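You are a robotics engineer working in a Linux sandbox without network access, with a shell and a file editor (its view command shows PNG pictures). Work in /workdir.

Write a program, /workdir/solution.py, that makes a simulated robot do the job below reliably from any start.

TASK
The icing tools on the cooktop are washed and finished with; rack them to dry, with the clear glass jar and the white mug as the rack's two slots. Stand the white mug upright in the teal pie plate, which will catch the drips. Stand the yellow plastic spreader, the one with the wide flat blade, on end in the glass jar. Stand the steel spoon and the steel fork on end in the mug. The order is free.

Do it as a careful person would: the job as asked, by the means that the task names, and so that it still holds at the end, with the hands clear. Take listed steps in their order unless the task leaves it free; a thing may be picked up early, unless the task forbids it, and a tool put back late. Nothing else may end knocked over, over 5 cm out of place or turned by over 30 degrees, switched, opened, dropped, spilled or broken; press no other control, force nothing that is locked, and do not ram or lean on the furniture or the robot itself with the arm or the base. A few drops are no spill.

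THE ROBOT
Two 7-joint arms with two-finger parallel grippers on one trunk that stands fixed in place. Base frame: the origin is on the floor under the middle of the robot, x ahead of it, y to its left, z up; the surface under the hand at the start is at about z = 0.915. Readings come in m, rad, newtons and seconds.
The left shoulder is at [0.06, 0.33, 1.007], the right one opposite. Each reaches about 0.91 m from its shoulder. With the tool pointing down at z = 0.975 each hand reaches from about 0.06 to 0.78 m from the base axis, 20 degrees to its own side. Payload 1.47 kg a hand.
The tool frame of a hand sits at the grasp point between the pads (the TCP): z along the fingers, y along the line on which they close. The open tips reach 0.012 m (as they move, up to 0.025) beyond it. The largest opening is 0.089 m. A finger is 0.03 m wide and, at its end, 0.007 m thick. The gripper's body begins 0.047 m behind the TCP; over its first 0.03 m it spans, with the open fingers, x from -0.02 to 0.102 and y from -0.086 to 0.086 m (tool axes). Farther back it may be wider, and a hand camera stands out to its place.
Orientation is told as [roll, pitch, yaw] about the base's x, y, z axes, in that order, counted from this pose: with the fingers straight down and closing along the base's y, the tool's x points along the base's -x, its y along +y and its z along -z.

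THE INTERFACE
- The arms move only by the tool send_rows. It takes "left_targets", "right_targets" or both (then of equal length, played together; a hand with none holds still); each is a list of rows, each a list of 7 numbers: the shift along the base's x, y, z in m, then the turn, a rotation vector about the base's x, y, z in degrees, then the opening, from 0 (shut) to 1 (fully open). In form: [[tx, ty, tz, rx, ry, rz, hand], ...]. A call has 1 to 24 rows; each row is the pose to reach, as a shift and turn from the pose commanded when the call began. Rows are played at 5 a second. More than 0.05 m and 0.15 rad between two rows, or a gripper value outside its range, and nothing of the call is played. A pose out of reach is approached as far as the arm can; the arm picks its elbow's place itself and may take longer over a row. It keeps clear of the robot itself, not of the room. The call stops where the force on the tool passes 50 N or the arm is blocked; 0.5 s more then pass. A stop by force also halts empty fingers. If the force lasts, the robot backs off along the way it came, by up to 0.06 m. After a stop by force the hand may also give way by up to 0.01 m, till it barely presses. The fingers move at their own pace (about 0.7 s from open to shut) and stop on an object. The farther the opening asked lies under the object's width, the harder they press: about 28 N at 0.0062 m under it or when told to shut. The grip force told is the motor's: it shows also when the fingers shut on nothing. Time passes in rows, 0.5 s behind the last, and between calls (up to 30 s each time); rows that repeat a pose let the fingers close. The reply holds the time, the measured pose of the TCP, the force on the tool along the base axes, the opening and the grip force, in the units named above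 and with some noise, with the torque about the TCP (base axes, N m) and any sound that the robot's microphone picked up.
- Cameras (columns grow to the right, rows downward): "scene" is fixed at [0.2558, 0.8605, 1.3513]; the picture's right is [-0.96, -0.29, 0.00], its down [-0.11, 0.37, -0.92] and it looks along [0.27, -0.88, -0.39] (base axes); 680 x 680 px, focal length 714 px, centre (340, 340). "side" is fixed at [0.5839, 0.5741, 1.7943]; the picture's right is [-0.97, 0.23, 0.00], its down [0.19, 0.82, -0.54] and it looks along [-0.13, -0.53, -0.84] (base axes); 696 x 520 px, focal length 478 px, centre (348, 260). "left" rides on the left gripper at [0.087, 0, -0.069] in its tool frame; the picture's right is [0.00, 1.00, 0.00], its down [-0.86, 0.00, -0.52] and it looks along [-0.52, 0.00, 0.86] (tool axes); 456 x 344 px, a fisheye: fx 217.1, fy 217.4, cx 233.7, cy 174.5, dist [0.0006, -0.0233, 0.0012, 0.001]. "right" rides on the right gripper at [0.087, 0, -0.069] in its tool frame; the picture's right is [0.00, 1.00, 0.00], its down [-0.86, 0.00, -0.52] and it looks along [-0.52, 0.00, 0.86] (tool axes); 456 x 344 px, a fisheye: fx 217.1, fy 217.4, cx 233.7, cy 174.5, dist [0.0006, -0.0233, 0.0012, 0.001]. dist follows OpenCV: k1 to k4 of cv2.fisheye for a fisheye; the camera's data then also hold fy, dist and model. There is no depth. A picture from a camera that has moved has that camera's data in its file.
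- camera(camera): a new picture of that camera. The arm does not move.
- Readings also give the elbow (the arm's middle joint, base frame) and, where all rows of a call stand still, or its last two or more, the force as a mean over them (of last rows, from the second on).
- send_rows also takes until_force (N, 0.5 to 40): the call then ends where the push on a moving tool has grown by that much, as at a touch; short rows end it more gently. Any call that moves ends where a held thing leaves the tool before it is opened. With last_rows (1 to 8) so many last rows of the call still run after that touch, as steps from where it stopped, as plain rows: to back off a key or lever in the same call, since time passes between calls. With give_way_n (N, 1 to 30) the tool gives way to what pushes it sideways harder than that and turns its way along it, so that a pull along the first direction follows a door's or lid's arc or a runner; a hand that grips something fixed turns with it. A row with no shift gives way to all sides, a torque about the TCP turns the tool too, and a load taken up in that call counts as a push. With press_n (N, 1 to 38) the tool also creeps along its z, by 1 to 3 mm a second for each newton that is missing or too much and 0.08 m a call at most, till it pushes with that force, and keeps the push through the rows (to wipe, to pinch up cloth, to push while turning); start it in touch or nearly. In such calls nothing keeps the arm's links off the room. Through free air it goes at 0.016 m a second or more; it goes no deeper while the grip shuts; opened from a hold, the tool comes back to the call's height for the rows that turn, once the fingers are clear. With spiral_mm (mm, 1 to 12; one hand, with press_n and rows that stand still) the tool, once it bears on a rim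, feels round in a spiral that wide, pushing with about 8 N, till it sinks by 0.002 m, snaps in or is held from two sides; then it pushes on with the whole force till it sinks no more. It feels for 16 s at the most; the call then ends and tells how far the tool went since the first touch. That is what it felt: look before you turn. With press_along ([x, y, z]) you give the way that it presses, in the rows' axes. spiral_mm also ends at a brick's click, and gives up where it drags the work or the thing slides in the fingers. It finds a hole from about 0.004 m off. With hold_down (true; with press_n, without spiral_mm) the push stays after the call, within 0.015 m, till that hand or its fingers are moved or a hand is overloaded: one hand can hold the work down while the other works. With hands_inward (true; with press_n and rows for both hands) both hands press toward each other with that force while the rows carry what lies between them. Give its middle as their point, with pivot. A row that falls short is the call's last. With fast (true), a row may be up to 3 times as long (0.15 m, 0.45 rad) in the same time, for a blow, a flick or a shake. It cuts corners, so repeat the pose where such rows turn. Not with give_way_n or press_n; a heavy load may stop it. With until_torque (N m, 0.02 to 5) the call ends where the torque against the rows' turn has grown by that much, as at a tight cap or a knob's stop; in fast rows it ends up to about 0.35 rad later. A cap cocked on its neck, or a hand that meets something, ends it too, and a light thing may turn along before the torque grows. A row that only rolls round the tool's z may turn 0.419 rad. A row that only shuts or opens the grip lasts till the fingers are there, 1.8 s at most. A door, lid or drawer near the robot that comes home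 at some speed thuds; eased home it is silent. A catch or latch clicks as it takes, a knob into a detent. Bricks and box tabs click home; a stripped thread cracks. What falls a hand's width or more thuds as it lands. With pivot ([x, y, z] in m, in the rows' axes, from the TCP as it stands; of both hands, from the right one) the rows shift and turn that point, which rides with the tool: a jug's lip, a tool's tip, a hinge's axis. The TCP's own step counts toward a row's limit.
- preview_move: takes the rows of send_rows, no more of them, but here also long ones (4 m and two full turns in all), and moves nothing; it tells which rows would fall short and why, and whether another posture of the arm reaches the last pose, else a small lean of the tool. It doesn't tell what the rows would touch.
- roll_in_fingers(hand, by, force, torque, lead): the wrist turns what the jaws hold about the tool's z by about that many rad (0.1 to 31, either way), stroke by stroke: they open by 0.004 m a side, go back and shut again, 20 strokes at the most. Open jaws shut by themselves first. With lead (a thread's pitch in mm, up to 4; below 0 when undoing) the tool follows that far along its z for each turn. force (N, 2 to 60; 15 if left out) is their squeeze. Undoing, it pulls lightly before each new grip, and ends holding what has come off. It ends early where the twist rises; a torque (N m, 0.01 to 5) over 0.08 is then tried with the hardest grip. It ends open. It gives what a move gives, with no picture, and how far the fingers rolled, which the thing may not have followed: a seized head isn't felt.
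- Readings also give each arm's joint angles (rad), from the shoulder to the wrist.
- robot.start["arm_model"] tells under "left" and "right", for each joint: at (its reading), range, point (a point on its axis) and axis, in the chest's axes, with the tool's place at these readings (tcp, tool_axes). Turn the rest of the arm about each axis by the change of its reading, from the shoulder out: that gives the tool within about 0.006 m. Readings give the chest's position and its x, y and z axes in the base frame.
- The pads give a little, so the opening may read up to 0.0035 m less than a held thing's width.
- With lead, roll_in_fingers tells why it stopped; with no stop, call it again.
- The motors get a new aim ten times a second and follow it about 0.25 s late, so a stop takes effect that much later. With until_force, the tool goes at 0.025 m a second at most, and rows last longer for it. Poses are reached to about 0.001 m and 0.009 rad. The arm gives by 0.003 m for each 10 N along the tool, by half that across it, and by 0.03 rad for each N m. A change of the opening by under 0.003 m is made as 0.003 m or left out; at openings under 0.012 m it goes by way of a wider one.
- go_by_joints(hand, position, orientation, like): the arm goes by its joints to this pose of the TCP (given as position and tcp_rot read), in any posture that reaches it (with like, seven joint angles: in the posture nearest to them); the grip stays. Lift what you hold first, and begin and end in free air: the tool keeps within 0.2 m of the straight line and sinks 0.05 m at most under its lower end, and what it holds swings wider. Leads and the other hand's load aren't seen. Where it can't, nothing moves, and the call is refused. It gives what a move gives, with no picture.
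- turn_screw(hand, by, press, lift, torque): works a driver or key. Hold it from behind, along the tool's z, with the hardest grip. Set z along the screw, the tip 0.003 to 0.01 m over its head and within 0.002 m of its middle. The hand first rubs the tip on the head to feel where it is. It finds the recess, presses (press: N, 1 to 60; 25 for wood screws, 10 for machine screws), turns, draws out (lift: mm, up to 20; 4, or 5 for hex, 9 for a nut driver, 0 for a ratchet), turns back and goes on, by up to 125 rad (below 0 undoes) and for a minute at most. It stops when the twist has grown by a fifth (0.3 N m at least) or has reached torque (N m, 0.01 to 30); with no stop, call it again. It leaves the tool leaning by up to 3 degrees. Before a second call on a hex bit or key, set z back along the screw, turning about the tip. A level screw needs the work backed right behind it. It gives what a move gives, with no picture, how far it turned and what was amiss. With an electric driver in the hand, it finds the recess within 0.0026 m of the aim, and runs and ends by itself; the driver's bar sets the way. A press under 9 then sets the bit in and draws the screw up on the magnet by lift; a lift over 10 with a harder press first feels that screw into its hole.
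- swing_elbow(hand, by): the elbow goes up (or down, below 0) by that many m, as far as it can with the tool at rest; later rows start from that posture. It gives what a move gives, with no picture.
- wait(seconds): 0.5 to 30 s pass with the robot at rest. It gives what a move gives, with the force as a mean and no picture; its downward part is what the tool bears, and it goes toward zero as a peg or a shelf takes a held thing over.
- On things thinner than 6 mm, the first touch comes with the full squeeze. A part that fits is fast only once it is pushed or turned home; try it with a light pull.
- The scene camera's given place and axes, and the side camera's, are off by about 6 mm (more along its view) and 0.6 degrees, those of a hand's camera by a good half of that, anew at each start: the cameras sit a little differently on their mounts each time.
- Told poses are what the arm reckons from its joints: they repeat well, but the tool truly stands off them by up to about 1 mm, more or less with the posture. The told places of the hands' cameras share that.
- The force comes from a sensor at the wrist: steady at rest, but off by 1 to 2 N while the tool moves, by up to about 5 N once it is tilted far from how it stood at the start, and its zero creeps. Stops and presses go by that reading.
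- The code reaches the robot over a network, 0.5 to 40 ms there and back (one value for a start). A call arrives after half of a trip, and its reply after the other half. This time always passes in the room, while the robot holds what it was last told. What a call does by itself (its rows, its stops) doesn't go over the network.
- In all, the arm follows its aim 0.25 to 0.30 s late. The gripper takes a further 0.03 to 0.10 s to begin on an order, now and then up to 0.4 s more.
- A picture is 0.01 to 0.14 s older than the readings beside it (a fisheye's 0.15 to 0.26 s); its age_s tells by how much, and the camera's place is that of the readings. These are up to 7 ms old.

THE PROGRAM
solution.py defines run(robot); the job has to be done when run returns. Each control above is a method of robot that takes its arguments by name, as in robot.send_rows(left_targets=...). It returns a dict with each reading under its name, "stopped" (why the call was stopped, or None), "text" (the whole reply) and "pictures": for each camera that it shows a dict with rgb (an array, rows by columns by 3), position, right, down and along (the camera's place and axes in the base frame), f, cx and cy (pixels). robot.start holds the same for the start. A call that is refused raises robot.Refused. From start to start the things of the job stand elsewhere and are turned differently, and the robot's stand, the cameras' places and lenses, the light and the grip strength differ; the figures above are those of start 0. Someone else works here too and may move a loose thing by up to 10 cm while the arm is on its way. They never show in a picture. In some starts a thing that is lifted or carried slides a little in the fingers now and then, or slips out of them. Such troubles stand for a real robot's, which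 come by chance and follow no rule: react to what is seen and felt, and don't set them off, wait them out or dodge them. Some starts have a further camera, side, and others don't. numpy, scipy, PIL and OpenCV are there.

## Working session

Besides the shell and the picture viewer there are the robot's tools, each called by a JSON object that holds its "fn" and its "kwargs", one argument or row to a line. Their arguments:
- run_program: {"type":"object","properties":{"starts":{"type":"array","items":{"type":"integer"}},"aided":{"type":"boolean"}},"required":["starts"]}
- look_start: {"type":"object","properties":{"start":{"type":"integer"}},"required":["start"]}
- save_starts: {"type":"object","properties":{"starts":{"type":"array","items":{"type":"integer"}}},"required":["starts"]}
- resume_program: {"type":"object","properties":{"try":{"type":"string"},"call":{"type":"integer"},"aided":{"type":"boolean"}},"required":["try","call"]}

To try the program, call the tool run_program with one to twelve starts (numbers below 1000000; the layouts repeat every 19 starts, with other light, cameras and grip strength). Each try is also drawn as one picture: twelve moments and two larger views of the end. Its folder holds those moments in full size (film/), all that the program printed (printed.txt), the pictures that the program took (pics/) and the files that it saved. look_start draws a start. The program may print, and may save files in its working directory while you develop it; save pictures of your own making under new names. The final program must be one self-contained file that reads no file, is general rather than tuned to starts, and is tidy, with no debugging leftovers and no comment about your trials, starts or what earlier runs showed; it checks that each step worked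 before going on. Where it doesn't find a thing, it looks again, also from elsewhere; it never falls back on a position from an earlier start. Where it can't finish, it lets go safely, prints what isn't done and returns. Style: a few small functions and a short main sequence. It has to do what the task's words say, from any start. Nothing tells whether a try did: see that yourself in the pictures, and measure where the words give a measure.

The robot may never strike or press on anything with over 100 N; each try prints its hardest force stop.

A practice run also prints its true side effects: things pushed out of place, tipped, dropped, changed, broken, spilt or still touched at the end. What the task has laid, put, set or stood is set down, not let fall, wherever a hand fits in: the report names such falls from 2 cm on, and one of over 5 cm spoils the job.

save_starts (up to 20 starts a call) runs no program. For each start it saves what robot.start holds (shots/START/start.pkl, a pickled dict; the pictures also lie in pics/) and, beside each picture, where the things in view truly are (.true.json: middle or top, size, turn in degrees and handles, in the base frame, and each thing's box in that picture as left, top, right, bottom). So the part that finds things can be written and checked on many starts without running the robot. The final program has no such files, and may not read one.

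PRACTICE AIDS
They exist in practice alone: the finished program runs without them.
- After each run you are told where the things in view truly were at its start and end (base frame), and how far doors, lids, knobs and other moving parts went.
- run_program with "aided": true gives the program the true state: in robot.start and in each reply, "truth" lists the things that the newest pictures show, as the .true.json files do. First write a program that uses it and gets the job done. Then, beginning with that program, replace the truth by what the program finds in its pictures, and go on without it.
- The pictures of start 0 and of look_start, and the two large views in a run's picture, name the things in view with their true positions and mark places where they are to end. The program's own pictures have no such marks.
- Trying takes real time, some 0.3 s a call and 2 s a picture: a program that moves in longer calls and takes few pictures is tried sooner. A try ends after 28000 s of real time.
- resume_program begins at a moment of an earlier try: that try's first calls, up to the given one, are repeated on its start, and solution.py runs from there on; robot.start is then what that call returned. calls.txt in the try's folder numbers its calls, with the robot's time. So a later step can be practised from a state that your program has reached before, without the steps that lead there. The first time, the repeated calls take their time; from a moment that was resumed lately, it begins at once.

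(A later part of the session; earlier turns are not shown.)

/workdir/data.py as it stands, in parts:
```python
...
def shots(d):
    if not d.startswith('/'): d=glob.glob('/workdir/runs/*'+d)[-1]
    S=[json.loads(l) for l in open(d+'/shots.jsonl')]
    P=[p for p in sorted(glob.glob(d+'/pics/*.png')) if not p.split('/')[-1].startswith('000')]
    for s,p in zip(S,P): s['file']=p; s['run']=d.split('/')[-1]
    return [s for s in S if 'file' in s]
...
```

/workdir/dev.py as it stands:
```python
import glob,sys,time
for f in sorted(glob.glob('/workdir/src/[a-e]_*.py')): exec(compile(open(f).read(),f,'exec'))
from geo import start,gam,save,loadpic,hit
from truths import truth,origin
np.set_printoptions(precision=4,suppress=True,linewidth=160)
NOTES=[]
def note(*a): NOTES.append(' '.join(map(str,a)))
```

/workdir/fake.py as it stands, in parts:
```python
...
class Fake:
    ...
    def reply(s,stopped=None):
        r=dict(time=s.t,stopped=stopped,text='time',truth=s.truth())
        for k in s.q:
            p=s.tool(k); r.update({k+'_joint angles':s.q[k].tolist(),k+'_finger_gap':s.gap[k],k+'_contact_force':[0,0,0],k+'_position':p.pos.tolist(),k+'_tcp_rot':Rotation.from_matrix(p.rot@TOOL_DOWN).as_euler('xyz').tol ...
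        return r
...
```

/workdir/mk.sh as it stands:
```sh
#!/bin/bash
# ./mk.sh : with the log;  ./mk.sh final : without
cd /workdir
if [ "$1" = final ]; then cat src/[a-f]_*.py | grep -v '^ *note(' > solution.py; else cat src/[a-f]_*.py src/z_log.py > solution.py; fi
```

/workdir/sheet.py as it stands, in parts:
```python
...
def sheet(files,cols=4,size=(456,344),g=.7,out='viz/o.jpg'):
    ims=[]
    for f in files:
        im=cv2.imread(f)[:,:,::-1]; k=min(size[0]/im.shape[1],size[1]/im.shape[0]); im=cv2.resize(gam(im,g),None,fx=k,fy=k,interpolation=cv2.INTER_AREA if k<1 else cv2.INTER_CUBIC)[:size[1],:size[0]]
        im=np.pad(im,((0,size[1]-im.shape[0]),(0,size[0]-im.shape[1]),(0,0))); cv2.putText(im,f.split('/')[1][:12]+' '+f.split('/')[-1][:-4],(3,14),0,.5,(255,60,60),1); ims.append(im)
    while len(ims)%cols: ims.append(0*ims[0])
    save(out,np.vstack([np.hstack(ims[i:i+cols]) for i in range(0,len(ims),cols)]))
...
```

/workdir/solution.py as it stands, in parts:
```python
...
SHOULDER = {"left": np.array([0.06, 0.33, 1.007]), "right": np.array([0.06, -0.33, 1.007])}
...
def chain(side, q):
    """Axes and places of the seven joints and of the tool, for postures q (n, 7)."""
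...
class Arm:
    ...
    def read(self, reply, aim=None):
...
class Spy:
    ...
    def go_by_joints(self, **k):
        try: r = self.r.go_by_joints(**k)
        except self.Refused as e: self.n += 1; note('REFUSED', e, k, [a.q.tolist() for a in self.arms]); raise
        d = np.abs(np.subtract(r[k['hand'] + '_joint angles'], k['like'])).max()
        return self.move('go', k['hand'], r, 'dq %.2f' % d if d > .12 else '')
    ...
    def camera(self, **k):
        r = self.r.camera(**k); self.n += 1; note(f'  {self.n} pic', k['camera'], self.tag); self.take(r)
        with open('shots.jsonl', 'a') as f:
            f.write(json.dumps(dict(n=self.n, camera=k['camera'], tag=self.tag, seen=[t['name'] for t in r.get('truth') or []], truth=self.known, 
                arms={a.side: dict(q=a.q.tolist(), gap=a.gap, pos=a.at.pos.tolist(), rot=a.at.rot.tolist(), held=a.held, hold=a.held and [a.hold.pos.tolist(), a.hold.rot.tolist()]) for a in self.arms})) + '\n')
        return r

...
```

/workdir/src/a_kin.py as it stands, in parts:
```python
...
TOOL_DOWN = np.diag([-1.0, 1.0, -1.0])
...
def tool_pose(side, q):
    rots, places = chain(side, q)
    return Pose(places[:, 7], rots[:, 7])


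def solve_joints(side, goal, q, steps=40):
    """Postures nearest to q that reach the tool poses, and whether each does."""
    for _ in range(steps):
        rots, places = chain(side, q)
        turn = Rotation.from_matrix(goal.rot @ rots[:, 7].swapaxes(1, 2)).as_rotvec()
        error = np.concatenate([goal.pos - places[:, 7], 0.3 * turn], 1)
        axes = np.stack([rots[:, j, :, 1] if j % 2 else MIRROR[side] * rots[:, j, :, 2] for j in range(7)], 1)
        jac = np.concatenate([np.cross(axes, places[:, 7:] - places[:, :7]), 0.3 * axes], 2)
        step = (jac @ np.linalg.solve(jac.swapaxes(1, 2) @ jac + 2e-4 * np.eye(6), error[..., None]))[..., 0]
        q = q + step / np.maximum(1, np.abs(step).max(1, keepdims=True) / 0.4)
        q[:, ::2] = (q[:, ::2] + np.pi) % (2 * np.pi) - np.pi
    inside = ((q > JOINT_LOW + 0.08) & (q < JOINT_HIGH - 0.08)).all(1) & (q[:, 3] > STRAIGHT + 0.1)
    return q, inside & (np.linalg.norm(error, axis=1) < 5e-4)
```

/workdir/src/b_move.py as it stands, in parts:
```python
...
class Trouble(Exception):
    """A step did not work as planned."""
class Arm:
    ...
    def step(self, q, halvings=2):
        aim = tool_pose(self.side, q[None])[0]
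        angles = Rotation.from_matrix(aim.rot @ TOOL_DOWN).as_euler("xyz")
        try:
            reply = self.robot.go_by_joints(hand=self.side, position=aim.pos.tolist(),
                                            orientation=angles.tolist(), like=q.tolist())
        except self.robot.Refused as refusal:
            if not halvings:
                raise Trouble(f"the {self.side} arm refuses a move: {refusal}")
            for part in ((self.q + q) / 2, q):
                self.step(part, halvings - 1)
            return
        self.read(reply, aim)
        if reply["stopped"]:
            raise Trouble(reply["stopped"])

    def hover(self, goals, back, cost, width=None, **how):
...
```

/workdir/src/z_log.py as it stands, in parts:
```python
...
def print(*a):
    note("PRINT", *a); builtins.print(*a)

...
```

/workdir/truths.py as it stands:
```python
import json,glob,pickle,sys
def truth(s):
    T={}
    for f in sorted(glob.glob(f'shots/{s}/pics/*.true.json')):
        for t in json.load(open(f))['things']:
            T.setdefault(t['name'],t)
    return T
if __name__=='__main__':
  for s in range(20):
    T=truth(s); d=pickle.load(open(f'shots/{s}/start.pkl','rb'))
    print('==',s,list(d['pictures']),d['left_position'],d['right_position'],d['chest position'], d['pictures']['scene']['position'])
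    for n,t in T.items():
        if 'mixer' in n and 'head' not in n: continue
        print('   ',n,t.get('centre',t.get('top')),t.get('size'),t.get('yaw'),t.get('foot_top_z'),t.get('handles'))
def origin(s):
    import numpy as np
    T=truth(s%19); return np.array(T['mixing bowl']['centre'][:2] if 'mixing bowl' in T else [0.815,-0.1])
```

```bash
cd /workdir && python3 - <<'E'
import json,numpy as np
for l in open('runs/007_start7/shots.jsonl'):
    s=json.loads(l)
    if 15<s['n']<60: print(s['n'],s['tag'],np.round(s['arms']['left']['q'],2),np.round(s['arms']['left']['pos'],3))
E
sed -n '/  19 /,/  21 /p' runs/007_start7/log.txt | cut -c1-400; grep -n "REFUSED" runs/007_start7/log.txt | cut -c1-700; grep -h " dq " runs/00[2-6]*/log.txt | cut -c1-150 | head -40
```

```text
16 survey [0.05 0.23 0.03 1.56 0.53 0.78 0.76] [0.724 0.216 1.131]
19 survey [ 0.09 -0.65  0.09  2.25  0.35  1.04  0.68] [0.44  0.199 1.166]
23 confirm mug [-0.48 -0.66  0.12  2.   -2.32 -1.4   2.  ] [0.309 0.212 1.232]
26 confirm mug [-0.48 -0.66  0.12  2.   -2.32 -1.4   2.  ] [0.309 0.212 1.232]
32 confirm plate [-0.48 -0.66  0.12  2.   -2.32 -1.4   2.  ] [0.309 0.212 1.232]
33 confirm plate [-0.48 -0.66  0.12  2.   -2.32 -1.4   2.  ] [0.309 0.212 1.232]
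36 confirm plate [-0.48 -0.66  0.12  2.   -2.32 -1.4   2.  ] [0.309 0.212 1.232]
37 confirm plate [-0.48 -0.66  0.12  2.   -2.32 -1.4   2.  ] [0.309 0.212 1.232]
40 search plate [-0.48 -0.66  0.12  2.   -2.32 -1.4   2.  ] [0.309 0.212 1.232]
41 search plate [-0.48 -0.66  0.12  2.   -2.32 -1.4   2.  ] [0.309 0.212 1.232]
48 confirm spreader [-0.26  0.63  0.56  1.09 -0.05  1.46  1.71] [0.681 0.222 1.032]
51 confirm spreader [-0.26  0.64  0.53  1.34 -0.05  1.21  1.7 ] [0.681 0.204 0.944]
55 search spreader [-0.19  0.36  0.68  1.18 -0.19  1.53  1.25] [0.611 0.148 1.141]
57 search spreader [-0.28  0.42  0.76  1.32 -0.66  1.13 -0.48] [0.717 0.201 1.128]
59 confirm spreader [-0.32  0.57  0.58  1.16 -0.3   1.49  1.74] [0.674 0.302 1.031]
  19 pic left survey
find fork 8 0.30 [0.524 0.341 0.915]
STEP mug
hover left clear 0.159 cost -5.00 total -4.68 [ 0.2  -1.17 -0.04  2.42  0.41  1.17 -0.65] 1
  20 [43.0] go l [0.309 0.212 1.232] F [1.0, -0.1, 0.9] gap 0.0888 dq 2.74  
hover right clear 0.015 cost 0.00 total 0.20 [-0.13 -0.38 -0.    2.05 -0.    1.47  0.55] 1
  21 [44.8] go r [ 0.421 -0.378  1.095] F [-0.3, -0.4, 0.0] gap 0.0888   
226:REFUSED it found no way there; nothing moved {'hand': 'left', 'position': [0.4688508688488937, 0.20644382472096745, 1.1095720616093536], 'orientation': [-0.8492741617181214, 0.8579070956001096, 1.6925828893537957], 'like': [0.32235993406980823, -0.7403382219175045, 0.09497841019209918, 2.720697248833269, 1.24768107337575, 0.09838509124824711, -1.795540029537719]} [[0.227, -0.614, 0.169, 2.798, 1.782, -0.297, -1.456], [-0.075, -0.695, -0.12, 2.051, 0.361, 1.557, -0.923]]
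271:REFUSED it found no way there; nothing moved {'hand': 'left', 'position': [0.7003347416578377, 0.09122300881844125, 1.1355273443626368], 'orientation': [-0.6307531169810096, 0.013133085852991666, 1.8703947803238092], 'like': [0.575839295297035, 0.37665245396228253, -0.13189153264314069, 1.2879738031382773, -0.4268176440582645, 1.0346909268603819, -0.6653364296287904]} [[0.483, 0.925, -0.222, 0.668, -0.197, 1.189, 0.824], [-0.075, -0.695, -0.12, 2.051, 0.361, 1.557, -0.923]]
  10 [12.5] go l [0.512 0.076 1.132] F [-0.1, 0.0, -0.1] gap 0.0889 dq 0.14  
  85 [115.7] go r [ 0.507 -0.235  1.226] F [0.7, -0.2, -2.5] gap 0.0077 dq 0.12  
  33 [34.6] go r [ 0.484 -0.192  1.21 ] F [-0.3, 0.2, -0.3] gap 0.0301 dq 0.13  
  67 [91.0] go l [0.522 0.338 1.21 ] F [-0.1, 0.2, -0.6] gap 0.0601 dq 0.14  
  13 [15.4] go r [ 0.481 -0.172  1.152] F [-0.3, 0.1, -0.1] gap 0.0887 dq 0.18  
  73 [94.4] go r [ 0.561 -0.282  1.095] F [0.1, -0.5, 0.1] gap 0.0301 dq 0.17  
  99 [129.1] go l [0.706 0.351 1.033] F [0.0, 0.2, 0.8] gap 0.0601 dq 0.12  
  5 [6.9] go r [ 0.49  -0.124  1.194] F [-0.4, -0.1, 0.1] gap 0.0887 dq 0.20  
  142 [195.8] go l [0.598 0.331 1.028] F [-0.5, -0.3, -0.2] gap 0.0279 dq 0.13  
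  28 [31.5] go r [ 0.482 -0.348  1.21 ] F [0.1, -0.3, 0.0] gap 0.0744 dq 0.13  
  60 [72.2] go r [ 0.549 -0.184  1.266] F [0.1, -0.2, -3.3] gap 0.0076 dq 0.12  
  93 [125.8] go l [0.562 0.213 1.027] F [0.4, 0.6, 0.0] gap 0.0319 dq 0.18  
  65 [79.0] go l [0.598 0.112 1.187] F [-0.4, 0.1, -0.6] gap 0.0601 dq 0.18  
  124 [165.8] go l [0.58  0.095 1.162] F [-0.1, 0.0, -0.6] gap 0.0094 dq 0.14  
```

```bash
cd /workdir && cp solution.py sol_dev_v1.py && cat src/a_kin.py > solution.py && cat >> solution.py <<'E'

def run(robot):
    def go(side, q):
        q = np.array(q, float); aim = tool_pose(side, q[None])[0]
        angles = Rotation.from_matrix(aim.rot @ TOOL_DOWN).as_euler("xyz")
        try:
            r = robot.go_by_joints(hand=side, position=aim.pos.tolist(), orientation=angles.tolist(), like=q.tolist())
            got = np.array(r[side + "_joint angles"])
            print(side[0], q.round(2), aim.pos.round(2), "dq %.2f" % np.abs(got - q).max(), got.round(2) if np.abs(got - q).max() > .15 else "", r["stopped"] or "")
        except robot.Refused as e:
            print(side[0], q.round(2), aim.pos.round(2), "REF", str(e)[:60])
    home = [0.09, -0.65, 0.09, 2.15, 0.35, 1.04, 0.68]
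    go("left", [0.7, -0.6, -0.3, 2.0, 0, 1.4, -1.0])
    go("left", home)
    for q2 in (-0.9, -1.0, -1.1, -1.17):
        go("left", [0.2, q2, -0.04, 2.42, 0.41, 1.17, -0.65])
    go("left", [0.2, -0.8, -0.04, 2.2, 0.41, 1.17, -0.65])
    go("left", home)
    go("left", [0.2, -1.17, -0.04, 2.42, 0.41, 1.17, -0.65])
    go("left", home)
    go("left", [0.2, -1.0, -0.04, 2.42, 0.41, 1.17, -0.65])
    go("left", home)
    go("left", [0.2, -1.17, -0.04, 2.42, 0.41, 1.17, 0.68])
    go("left", home)
    go("left", [0.2, -1.3, -0.04, 2.42, 0.41, 1.17, 0.68])
    go("left", home)
E
```

```text
(no output)
```

{"fn": "run_program", "kwargs": {
  "starts": [7],
  "aided": true
}}

```text
start 7: the program ran to its end; ended at 36 s after 16 calls; force stops 0; side effects: none; picture: runs/008_start7/film.png
truly, at the start (base frame, m): mug middle [0.451, -0.333, 0.962], turned 66.0 degrees; pie plate middle [0.46, 0.005, 0.93], turned -90.0 degrees; plastic spreader middle [0.68, 0.16, 0.923], turned -93.0 degrees; cream jar top [0.437, -0.167, 0.919], turned 138.0 degrees; spoon middle [0.842, 0.136, 0.924], turned 53.0 degrees; mug range top [0.444, -0.349, 0.922], turned 66.0 degrees; fork middle [0.526, 0.342, 0.926], turned 4.0 degrees; glass jar middle [0.437, -0.167, 0.982], turned 138.0 degrees; silver mixer whisk middle [0.665, -0.15, 1.076], turned to -0.0 degrees (shut 0.0, open 360.0); mixing bowl middle [0.665, -0.15, 1.026], turned -90.0 degrees; silver mixer head middle [0.73, -0.15, 1.258], turned to -0.0 degrees (shut 0.0, open 50.0); silver mixer speed dial middle [0.77, -0.075, 1.26], turned to 0.0 degrees (shut 0.0, open 120.0)
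truly, at the end (base frame, m): mug middle [0.451, -0.333, 0.962], turned 66.0 degrees; pie plate middle [0.46, 0.005, 0.93], turned -90.0 degrees; plastic spreader middle [0.68, 0.16, 0.923], turned -93.0 degrees; cream jar top [0.437, -0.167, 0.919], turned 138.0 degrees; spoon middle [0.842, 0.136, 0.924], turned 53.0 degrees; mug range top [0.444, -0.349, 0.922], turned 66.0 degrees; fork middle [0.526, 0.342, 0.926], turned 4.0 degrees; glass jar middle [0.437, -0.167, 0.982], turned 138.0 degrees; silver mixer whisk middle [0.665, -0.15, 1.076], turned to -0.0 degrees (shut 0.0, open 360.0); mixing bowl middle [0.665, -0.15, 1.026], turned -90.0 degrees; silver mixer head middle [0.73, -0.15, 1.258], turned to -0.0 degrees (shut 0.0, open 50.0); silver mixer speed dial middle [0.77, -0.075, 1.26], turned to 0.0 degrees (shut 0.0, open 120.0)
truly, parts that move: silver mixer whisk turns from 0 (shut) to 360 (open) degrees: -0 at the start, -0 to -0 on the way, -0 at the end; silver mixer head turns from 0 (shut) to 50 (open) degrees: -0 at the start, -0 to -0 on the way, -0 at the end; silver mixer speed dial turns from 0 (shut) to 120 (open) degrees: 0 at the start, 0 to 0 on the way, 0 at the end
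l [ 0.7 -0.6 -0.3  2.   0.   1.4 -1. ] [0.4 0.2 1.2] dq 0.02  
l [ 0.09 -0.65  0.09  2.15  0.35  1.04  0.68] [0.45 0.19 1.22] dq 0.02  
l [ 0.2  -0.9  -0.04  2.42  0.41  1.17 -0.65] [0.36 0.2  1.15] dq 0.01  
l [ 0.2  -1.   -0.04  2.42  0.41  1.17 -0.65] [0.34 0.21 1.19] dq 0.01  
l [ 0.2  -1.1  -0.04  2.42  0.41  1.17 -0.65] [0.32 0.21 1.22] dq 0.01  
l [ 0.2  -1.17 -0.04  2.42  0.41  1.17 -0.65] [0.31 0.21 1.23] dq 0.01  
l [ 0.2  -0.8  -0.04  2.2   0.41  1.17 -0.65] [0.39 0.2  1.24] dq 0.03  
l [ 0.09 -0.65  0.09  2.15  0.35  1.04  0.68] [0.45 0.19 1.22] dq 0.01  
l [ 0.2  -1.17 -0.04  2.42  0.41  1.17 -0.65] [0.31 0.21 1.23] REF it found no way there; nothing moved
l [ 0.09 -0.65  0.09  2.15  0.35  1.04  0.68] [0.45 0.19 1.22] dq 0.01  
l [ 0.2  -1.   -0.04  2.42  0.41  1.17 -0.65] [0.34 0.21 1.19] dq 0.01  
l [ 0.09 -0.65  0.09  2.15  0.35  1.04  0.68] [0.45 0.19 1.22] dq 0.00  
l [ 0.2  -1.17 -0.04  2.42  0.41  1.17  0.68] [0.31 0.21 1.23] dq 2.63 [ 1.88 -1.   -0.31  2.01  2.26 -1.46 -1.18] 
l [ 0.09 -0.65  0.09  2.15  0.35  1.04  0.68] [0.45 0.19 1.22] dq 0.00  
l [ 0.2  -1.3  -0.04  2.42  0.41  1.17  0.68] [0.28 0.22 1.27] dq 3.38 [ 0.02 -0.78 -0.09  1.95 -2.57 -1.23 -2.7 ] 
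l [ 0.09 -0.65  0.09  2.15  0.35  1.04  0.68] [0.45 0.19 1.22] dq 0.00
```

```bash
cd /workdir && python3 - <<'E'
s=open('solution.py').read()
i=s.index('    go("left", [0.7, -0.6')
s=s[:i]+'''    go("left", [0.7, -0.6, -0.3, 2.0, 0, 1.4, -1.0])
    go("left", home)
    for q2 in (-1.05, -1.1):
        go("left", [0.2, q2, -0.04, 2.42, 0.41, 1.17, 0.68])
        go("left", home)
    go("left", [0.2, -1.0, -0.04, 2.42, 0.41, 1.17, 0.68])
    go("left", [0.2, -1.3, -0.04, 2.42, 0.41, 1.17, 0.68])
    go("left", [0.2, -1.0, -0.04, 2.42, 0.41, 1.17, 0.68])
    go("left", home)
    go("left", [0.2, -0.3, -0.04, 1.7, 0.41, 1.17, 0.68])
    go("left", [0.2, -0.9, -0.04, 2.3, 0.41, 1.17, 0.68])
    go("left", [0.2, -0.1, -0.04, 1.5, 0.41, 1.17, 0.68])
    go("left", [0.2, -0.9, -0.04, 2.3, 0.41, 1.17, 0.68])
    go("left", [0.2, -0.65, -0.04, 2.3, 0.41, 1.17, 0.68])
    go("left", [0.2, -1.17, -0.04, 2.3, 0.41, 1.17, 0.68])
    go("left", home)
    go("left", [0.2, -0.35, -0.04, 2.0, 0.41, 1.17, 0.68])
    go("left", [0.2, -0.9, -0.04, 2.0, 0.41, 1.17, 0.68])
    go("left", home)
    r = robot.camera(camera="left")
'''
open('solution.py','w').write(s)
E
```

```text
(no output)
```

{"fn": "run_program", "kwargs": {
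  "starts": [7],
  "aided": true
}}

```text
start 7: the program ran to its end; ended at 46 s after 21 calls; force stops 0; side effects: none; picture: runs/009_start7/film.png
truly, at the start (base frame, m): mug middle [0.451, -0.333, 0.962], turned 66.0 degrees; pie plate middle [0.46, 0.005, 0.93], turned -90.0 degrees; plastic spreader middle [0.68, 0.16, 0.923], turned -93.0 degrees; cream jar top [0.437, -0.167, 0.919], turned 138.0 degrees; spoon middle [0.842, 0.136, 0.924], turned 53.0 degrees; mug range top [0.444, -0.349, 0.922], turned 66.0 degrees; fork middle [0.526, 0.342, 0.926], turned 4.0 degrees; glass jar middle [0.437, -0.167, 0.982], turned 138.0 degrees; silver mixer whisk middle [0.665, -0.15, 1.076], turned to -0.0 degrees (shut 0.0, open 360.0); mixing bowl middle [0.665, -0.15, 1.026], turned -90.0 degrees; silver mixer head middle [0.73, -0.15, 1.258], turned to -0.0 degrees (shut 0.0, open 50.0); silver mixer speed dial middle [0.77, -0.075, 1.26], turned to 0.0 degrees (shut 0.0, open 120.0)
truly, at the end (base frame, m): mug middle [0.451, -0.333, 0.962], turned 66.0 degrees; pie plate middle [0.46, 0.005, 0.93], turned -90.0 degrees; plastic spreader middle [0.68, 0.16, 0.923], turned -93.0 degrees; cream jar top [0.437, -0.167, 0.919], turned 138.0 degrees; spoon middle [0.842, 0.136, 0.924], turned 53.0 degrees; mug range top [0.444, -0.349, 0.922], turned 66.0 degrees; fork middle [0.526, 0.342, 0.926], turned 4.0 degrees; glass jar middle [0.437, -0.167, 0.982], turned 138.0 degrees; silver mixer whisk middle [0.665, -0.15, 1.076], turned to -0.0 degrees (shut 0.0, open 360.0); mixing bowl middle [0.665, -0.15, 1.026], turned -90.0 degrees; silver mixer head middle [0.73, -0.15, 1.258], turned to -0.0 degrees (shut 0.0, open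 50.0); silver mixer speed dial middle [0.77, -0.075, 1.26], turned to 0.0 degrees (shut 0.0, open 120.0)
truly, parts that move: silver mixer whisk turns from 0 (shut) to 360 (open) degrees: -0 at the start, -0 to -0 on the way, -0 at the end; silver mixer head turns from 0 (shut) to 50 (open) degrees: -0 at the start, -0 to -0 on the way, -0 at the end; silver mixer speed dial turns from 0 (shut) to 120 (open) degrees: 0 at the start, 0 to 0 on the way, 0 at the end; front left burner knob turns from 0 (shut) to 270 (open) degrees: 0 at the start, 0 to 0 on the way, 0 at the end; back left burner knob turns from 0 (shut) to 270 (open) degrees: 0 at the start, 0 to 0 on the way, 0 at the end
l [ 0.7 -0.6 -0.3  2.   0.   1.4 -1. ] [0.4 0.2 1.2] dq 0.02  
l [ 0.09 -0.65  0.09  2.15  0.35  1.04  0.68] [0.45 0.19 1.22] dq 0.00  
l [ 0.2  -1.05 -0.04  2.42  0.41  1.17  0.68] [0.33 0.21 1.2 ] dq 0.01  
l [ 0.09 -0.65  0.09  2.15  0.35  1.04  0.68] [0.45 0.19 1.22] dq 0.00  
l [ 0.2  -1.1  -0.04  2.42  0.41  1.17  0.68] [0.32 0.21 1.22] dq 0.01  
l [ 0.09 -0.65  0.09  2.15  0.35  1.04  0.68] [0.45 0.19 1.22] dq 0.00  
l [ 0.2  -1.   -0.04  2.42  0.41  1.17  0.68] [0.34 0.21 1.19] dq 0.02  
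l [ 0.2  -1.3  -0.04  2.42  0.41  1.17  0.68] [0.28 0.22 1.27] dq 2.65 [ 1.82 -0.99 -0.15  2.01  2.24 -1.48 -1.16] 
l [ 0.2  -1.   -0.04  2.42  0.41  1.17  0.68] [0.34 0.21 1.19] dq 0.01  
l [ 0.09 -0.65  0.09  2.15  0.35  1.04  0.68] [0.45 0.19 1.22] dq 0.00  
l [ 0.2  -0.3  -0.04  1.7   0.41  1.17  0.68] [0.52 0.18 1.29] dq 0.01  
l [ 0.2  -0.9  -0.04  2.3   0.41  1.17  0.68] [0.36 0.2  1.22] dq 0.01  
l [ 0.2  -0.1  -0.04  1.5   0.41  1.17  0.68] [0.58 0.17 1.29] dq 0.01  
l [ 0.2  -0.9  -0.04  2.3   0.41  1.17  0.68] [0.36 0.2  1.22] dq 0.03  
l [ 0.2  -0.65 -0.04  2.3   0.41  1.17  0.68] [0.41 0.19 1.13] dq 0.00  
l [ 0.2  -1.17 -0.04  2.3   0.41  1.17  0.68] [0.3  0.22 1.3 ] dq 2.68 [ 1.86 -0.91 -0.22  1.84  2.23 -1.51 -1.25] 
l [ 0.09 -0.65  0.09  2.15  0.35  1.04  0.68] [0.45 0.19 1.22] dq 0.02  
l [ 0.2  -0.35 -0.04  2.    0.41  1.17  0.68] [0.49 0.18 1.16] dq 0.01  
l [ 0.2  -0.9  -0.04  2.    0.41  1.17  0.68] [0.35 0.21 1.37] dq 2.74 [ 1.97 -0.68 -0.39  1.36  2.2  -1.57 -1.51] 
l [ 0.09 -0.65  0.09  2.15  0.35  1.04  0.68] [0.45 0.19 1.22] dq 0.01
```

```bash
cd /workdir && cp sol_dev_v1.py solution.py && python3 - <<'E'
from dev import *
def w(q):
    r,p=chain('left',np.array([q],float)); d=p[0,4]-SHOULDER['left']; return np.round(d,3), round(np.hypot(*d[:2]),3), np.round(p[0,3],3), np.round(p[0,6],3)
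for tag,q in [('ok',[.2,-1.1,-.04,2.42,.41,1.17,.68]),('ok',[.2,-1.05,-.04,2.42,.41,1.17,.68]),('border',[.2,-1.17,-.04,2.42,.41,1.17,.68]),('bad',[.2,-1.3,-.04,2.42,.41,1.17,.68]),('bad',[.2,-1.17,-.04,2.3,.41,1.17,.68]),('bad',[.2,-.9,-.04,2.0,.41,1.17,.68]),('ok',[.2,-.9,-.04,2.3,.41,1.17,.68]),('ref1',[.322,-.74,.095,2.72,1.248,.098,-1.8]),('ok',[-0.32,-0.99,0.07,2.43,0.94,1.36,-0.81]),
  ('alt',[1.82,-0.99,-0.15,2.01,2.24,-1.48,-1.16]),('alt',[1.97,-0.68,-0.39,1.36,2.2,-1.57,-1.51]),('alt',[-0.48,-0.66,0.12,2.,-2.32,-1.4,2.])]:
    print(tag,*w(q))
E
grep -h "REFUSED" runs/00[2-6]*/log.txt | wc -l;  grep -h " go " runs/00[2-6]*/log.txt | wc -l; grep -h "REFUSED" runs/00[5-6]*/log.txt | cut -c1-600 | head -12
```

```text
ok [ 0.076 -0.002  0.34 ] 0.076 [-0.172  0.379  1.187] [0.248 0.283 1.321]
ok [ 0.093 -0.005  0.335] 0.093 [-0.163  0.377  1.198] [0.263 0.28  1.311]
border [0.053 0.003 0.344] 0.053 [-0.184  0.382  1.17 ] [0.226 0.287 1.334]
bad [0.009 0.012 0.348] 0.015 [-0.203  0.385  1.136] [0.183 0.296 1.353]
bad [0.03  0.009 0.379] 0.031 [-0.184  0.382  1.17 ] [0.204 0.293 1.383]
bad [0.075 0.001 0.447] 0.075 [-0.133  0.371  1.23 ] [0.25  0.287 1.455]
ok [ 0.128 -0.011  0.358] 0.128 [-0.133  0.371  1.23 ] [0.297 0.274 1.33 ]
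ref1 [ 0.168 -0.082  0.186] 0.187 [-0.092  0.376  1.259] [0.348 0.267 1.175]
ok [0.115 0.013 0.325] 0.115 [-0.144  0.258  1.212] [0.288 0.312 1.295]
alt [ 0.049 -0.046  0.446] 0.068 [0.121 0.538 1.211] [0.182 0.296 1.354]
alt [ 0.134 -0.046  0.558] 0.141 [0.135 0.457 1.265] [0.248 0.286 1.455]
alt [0.177 0.039 0.416] 0.182 [-0.06  0.26  1.27] [0.227 0.286 1.332]
3
718
REFUSED it found no way there; nothing moved
REFUSED it found no way there; nothing moved {'hand': 'left', 'position': [0.5188869067499532, 0.1558587037945668, 1.1284640478609704], 'orientation': [0.833175498852666, -0.3517614175210031, 2.7184208998046366], 'like': [0.3951357335121557, 0.5223510700013437, -0.6207391372492381, 1.1153750168659153, 0.9656654228213206, 2.225279267521941, -0.18001434632062274]} [[0.079, 0.883, -0.632, 0.63, 0.724, 1.82, -1.96], [0.26, -0.368, 0.007, 1.698, 0.002, 1.808, 0.267]]
REFUSED it found no way there; nothing moved {'hand': 'left', 'position': [0.6336874525913635, 0.12671336316600798, 1.1618579298244565], 'orientation': [0.03057575430299231, -0.4697859005591969, -1.1917628098877602], 'like': [0.3486016380613961, 0.24498054198710323, -0.17652344791478702, 1.3095143759776533, 0.43207859641375856, 1.320827787649822, 2.089566563594424]} [[0.384, 0.688, -0.332, 1.237, -0.49, 0.714, 1.065], [0.529, 0.162, -0.421, 1.147, 0.07, 1.848, 2.571]]
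```

```bash
cd /workdir && ls runs/007_start7/pics | grep png | tr '\n' ' '; grep -n "pic\|follow jar" runs/007_start7/log.txt | sed -n '20,50p'; cat sheet.py data.py
```

```text
000_left.png 000_right.png 000_scene.png 000_side.png 002_right.png 004_left.png 008_right.png 011_left.png 013_right.png 016_left.png 020_right.png 024_left.png 029_right.png 033_right.png 040_right.png 041_left.png 045_right.png 046_left.png 049_right.png 050_left.png 059_left.png 063_left.png 067_left.png 070_left.png 072_left.png 076_left.png 086_left.png 087_right.png 101_right.png 102_left.png 106_left.png 108_left.png 115_right.png 116_left.png 120_right.png 121_left.png 124_right.png 125_left.png 132_left.png 135_left.png 145_left.png 146_right.png 150_left.png 151_right.png 154_left.png 155_right.png 160_left.png 163_left.png 173_left.png 174_right.png 177_left.png 178_right.png 182_left.png 183_right.png 186_left.png 187_right.png 110:  57 pic left search spreader
114:  59 pic left confirm spreader
118:  62 pic left confirm spreader
134:  70 pic left hold spreader
135:  71 pic right hold spreader
160:  82 pic right hold spreader
161:  83 pic left hold spreader
163:follow jar -0.03 [0.005 0.001 0.   ]
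169:  86 pic left search jar
173:  88 pic left search jar
188:  94 pic right hold spreader
189:  95 pic left hold spreader
191:follow jar 0.02 [0.003 0.001 0.   ]
198:  98 pic right confirm jar
199:  99 pic left confirm jar
200:follow jar 0.04 [0.001 0.002 0.   ]
203:  102 pic right search jar
204:  103 pic left search jar
214:  109 pic left confirm fork
218:  112 pic left confirm fork
235:  121 pic left confirm mug
236:  122 pic right confirm mug
243:  125 pic left confirm mug
244:  126 pic right confirm mug
250:  129 pic left search mug
251:  130 pic right search mug
258:  134 pic left confirm spoon
262:  137 pic left confirm spoon
280:  146 pic left confirm mug
281:  147 pic right confirm mug
289:  150 pic left confirm mug
import sys,glob
from geo import *
def sheet(files,cols=4,size=(456,344),g=.7,out='viz/o.jpg'):
    ims=[]
    for f in files:
        im=cv2.imread(f)[:,:,::-1]; k=min(size[0]/im.shape[1],size[1]/im.shape[0]); im=cv2.resize(gam(im,g),None,fx=k,fy=k,interpolation=cv2.INTER_AREA if k<1 else cv2.INTER_CUBIC)[:size[1],:size[0]]
        im=np.pad(im,((0,size[1]-im.shape[0]),(0,size[0]-im.shape[1]),(0,0))); cv2.putText(im,f.split('/')[1][:12]+' '+f.split('/')[-1][:-4],(3,14),0,.5,(255,60,60),1); ims.append(im)
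    while len(ims)%cols: ims.append(0*ims[0])
    save(out,np.vstack([np.hstack(ims[i:i+cols]) for i in range(0,len(ims),cols)]))
if __name__=='__main__':
    d=glob.glob('runs/'+sys.argv[1]+'*')[0]; fs=sorted(glob.glob(d+'/pics/*.png'))
    sheet([fs[int(i)] for i in sys.argv[2:]])
"""Recorded pictures with truth."""
import json,glob
import numpy as np
from geo import loadpic
NAMES = {'mug': 'mug', 'plate': 'pie plate', 'jar': 'glass jar', 'spreader': 'plastic spreader', 'spoon': 'spoon', 'fork': 'fork'}
def runs(): return [d for d in sorted(glob.glob('/workdir/runs/*')) if glob.glob(d+'/shots.jsonl')]
def shots(d):
    if not d.startswith('/'): d=glob.glob('/workdir/runs/*'+d)[-1]
    S=[json.loads(l) for l in open(d+'/shots.jsonl')]
    P=[p for p in sorted(glob.glob(d+'/pics/*.png')) if not p.split('/')[-1].startswith('000')]
    for s,p in zip(S,P): s['file']=p; s['run']=d.split('/')[-1]
    return [s for s in S if 'file' in s]
def view(s):
    v=loadpic(s['file'])
    if s['camera'] in ('left','right'): v['gap']=s['arms'][s['camera']]['gap']
    return v
def mk(s):
    from dev import View
    return View(loadpic(s['file']),s['camera'],s['arms'][s['camera']]['gap'])
def first_views(d,n=5):
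    from dev import View
    V=[View(loadpic(d+f'/pics/000_{k}.png'),k,.0888) for k in('left','right')]
    return V+[mk(s) for s in [s for s in shots(d) if s['tag']=='survey' and s['camera']!='scene'][:n]]
def number(d): return int(d.split('start')[-1])
import functools
def tpose(name,t):
    from dev import Pose,turned,heading
    yaw = np.radians(t['yaw']) if name not in ('plate', 'jar') else 0.0
    pos = np.array([*t['centre'][:2], t['foot_top_z'][0]])
    if name == 'mug': pos -= .018 * heading(yaw)
    return Pose(pos, turned(yaw))
@functools.cache
def calib(d):
    from dev import find_cooktop,calibrate
    V=first_views(d); from truths import origin; return calibrate(V,origin(number(d))+.003)
def cview(s):
    """calibrated view with blockers"""
    from dev import Arm,Pose,ball_shapes,Room,BALLS
    v=mk(s); v.pose=v.pose@calib('/workdir/runs/'+s['run'])[0][s['camera']]; B=[]
    for side,a in s['arms'].items():
        arm=Arm.__new__(Arm); arm.side=side; arm.q=np.array(a['q']); arm.gap=a['gap']; arm.held=a['held']; arm.hold=Pose(a['hold'][0],np.array(a['hold'][1])) if a['held'] else Pose([0,0,0])
        sh=arm.shapes(0)
        if side!=s['camera']: B+=list(sh[:29])
    v.blockers=B; return v
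def troom(s):
    from dev import Room
    r=Room(); r.set_origin(calib('/workdir/runs/'+s['run'])[1]); held=[a['held'] for a in s['arms'].values()]
    for n,k in NAMES.items():
        if k in s['truth'] and n not in held and s['truth'][k]['tilt']<20: r.put(n,tpose(n,s['truth'][k]))
    return r
def err(p,t):
    d=t.rot.T@(p.pos-t.pos)*1000; R=t.rot.T@p.rot
    return d[0],d[1],np.degrees(np.arctan2(R[1,0],R[0,0]))

def eyes_at(s):
    """Eyes in the recorded state, with true poses."""
    from dev import Eyes,Arm,Pose
    e=Eyes.__new__(Eyes); e.room=troom(s); e.doubtful=set(); e.arms=[]
    for side,a in s['arms'].items():
        arm=Arm.__new__(Arm); arm.side=side; arm.q=np.array(a['q']); arm.gap=a['gap']; arm.held=a['held']; arm.hold=Pose(a['hold'][0],np.array(a['hold'][1])) if a['held'] else Pose([0,0,0])
        arm.at=Pose(a['pos'],np.array(a['rot'])); arm.room=e.room; e.arms.append(arm)
    e.arms[0].other,e.arms[1].other=e.arms[1],e.arms[0]
    return e
```

```bash
cd /workdir && python3 - <<'E'
from sheet import *
d='runs/007_start7/pics/'
sheet([d+f+'.png' for f in ['029_right','033_right','101_right','102_left','115_right','116_left','120_right','121_left','186_left']],3)
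E
```

```text
(no output)
```

View /workdir/viz/o.jpg

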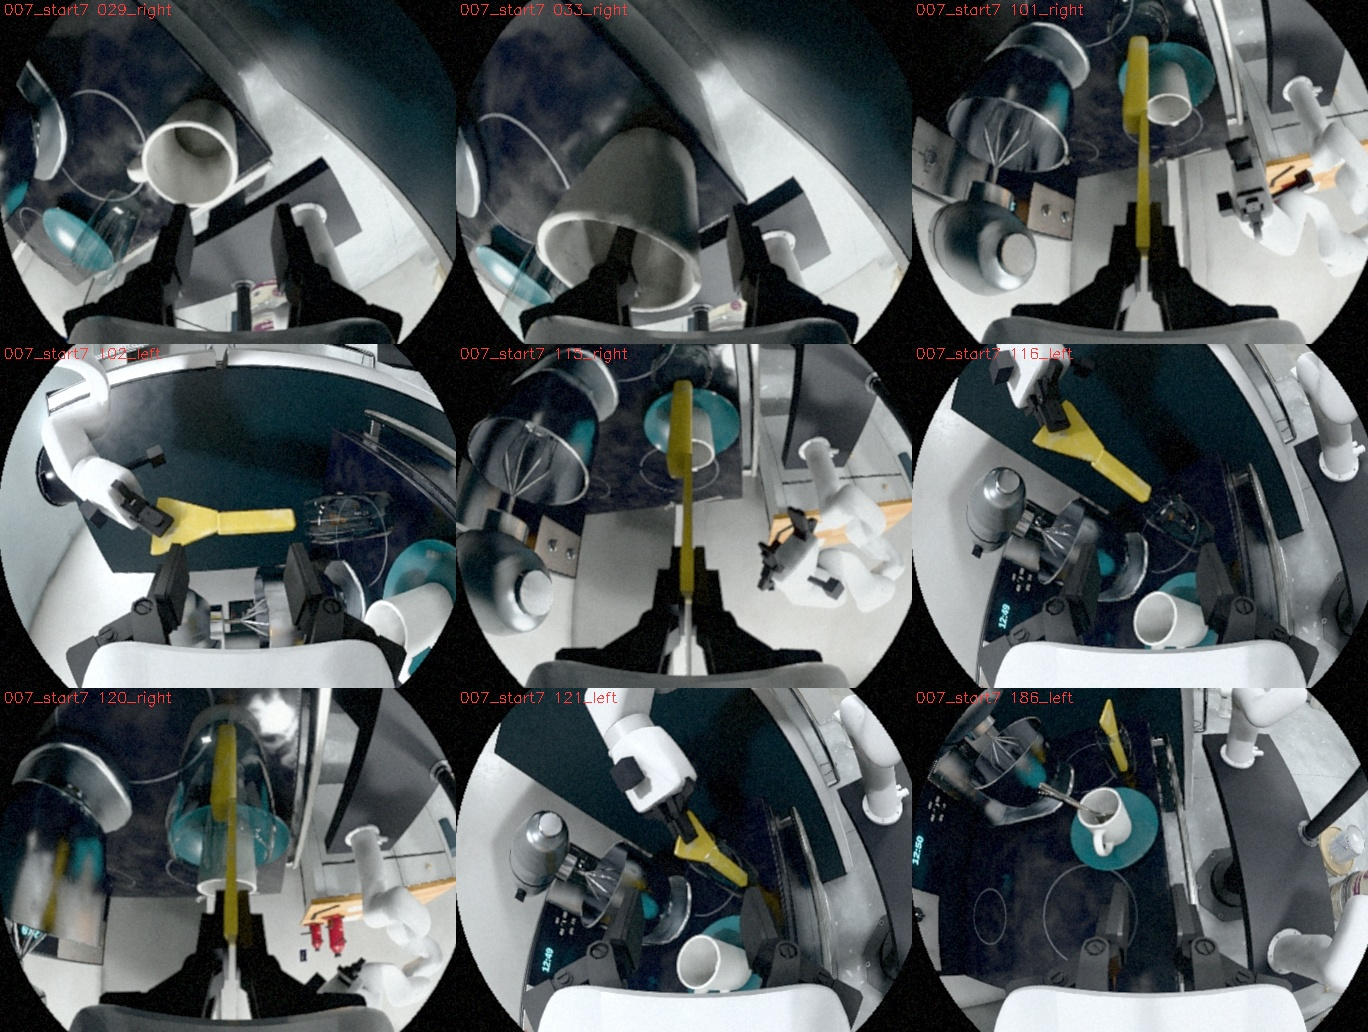

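```bash
cd /workdir && python3 - <<'E'
import re
def sub(f,a,b):
    s=open(f).read(); assert s.count(a)==1,(f,a,s.count(a)); open(f,'w').write(s.replace(a,b))
sub('src/a_kin.py','''    return q, inside & (np.linalg.norm(error, axis=1) < 5e-4)
''','''    regular = np.linalg.norm((places[:, 4] - places[:, 0])[:, :2], axis=1) > 0.13  # the wrist is off the first axis
    return q, inside & regular & (np.linalg.norm(error, axis=1) < 5e-4)
''')
sub('src/b_move.py','''        if reply["stopped"]:
            raise Trouble(reply["stopped"])
''','''        if reply["stopped"] or np.abs(self.q - q).max() > 0.6:
            raise Trouble(reply["stopped"] or f"the {self.side} arm took another posture")
''')
E
./mk.sh; python3 -c "import solution"
```

```text
(no output)
```

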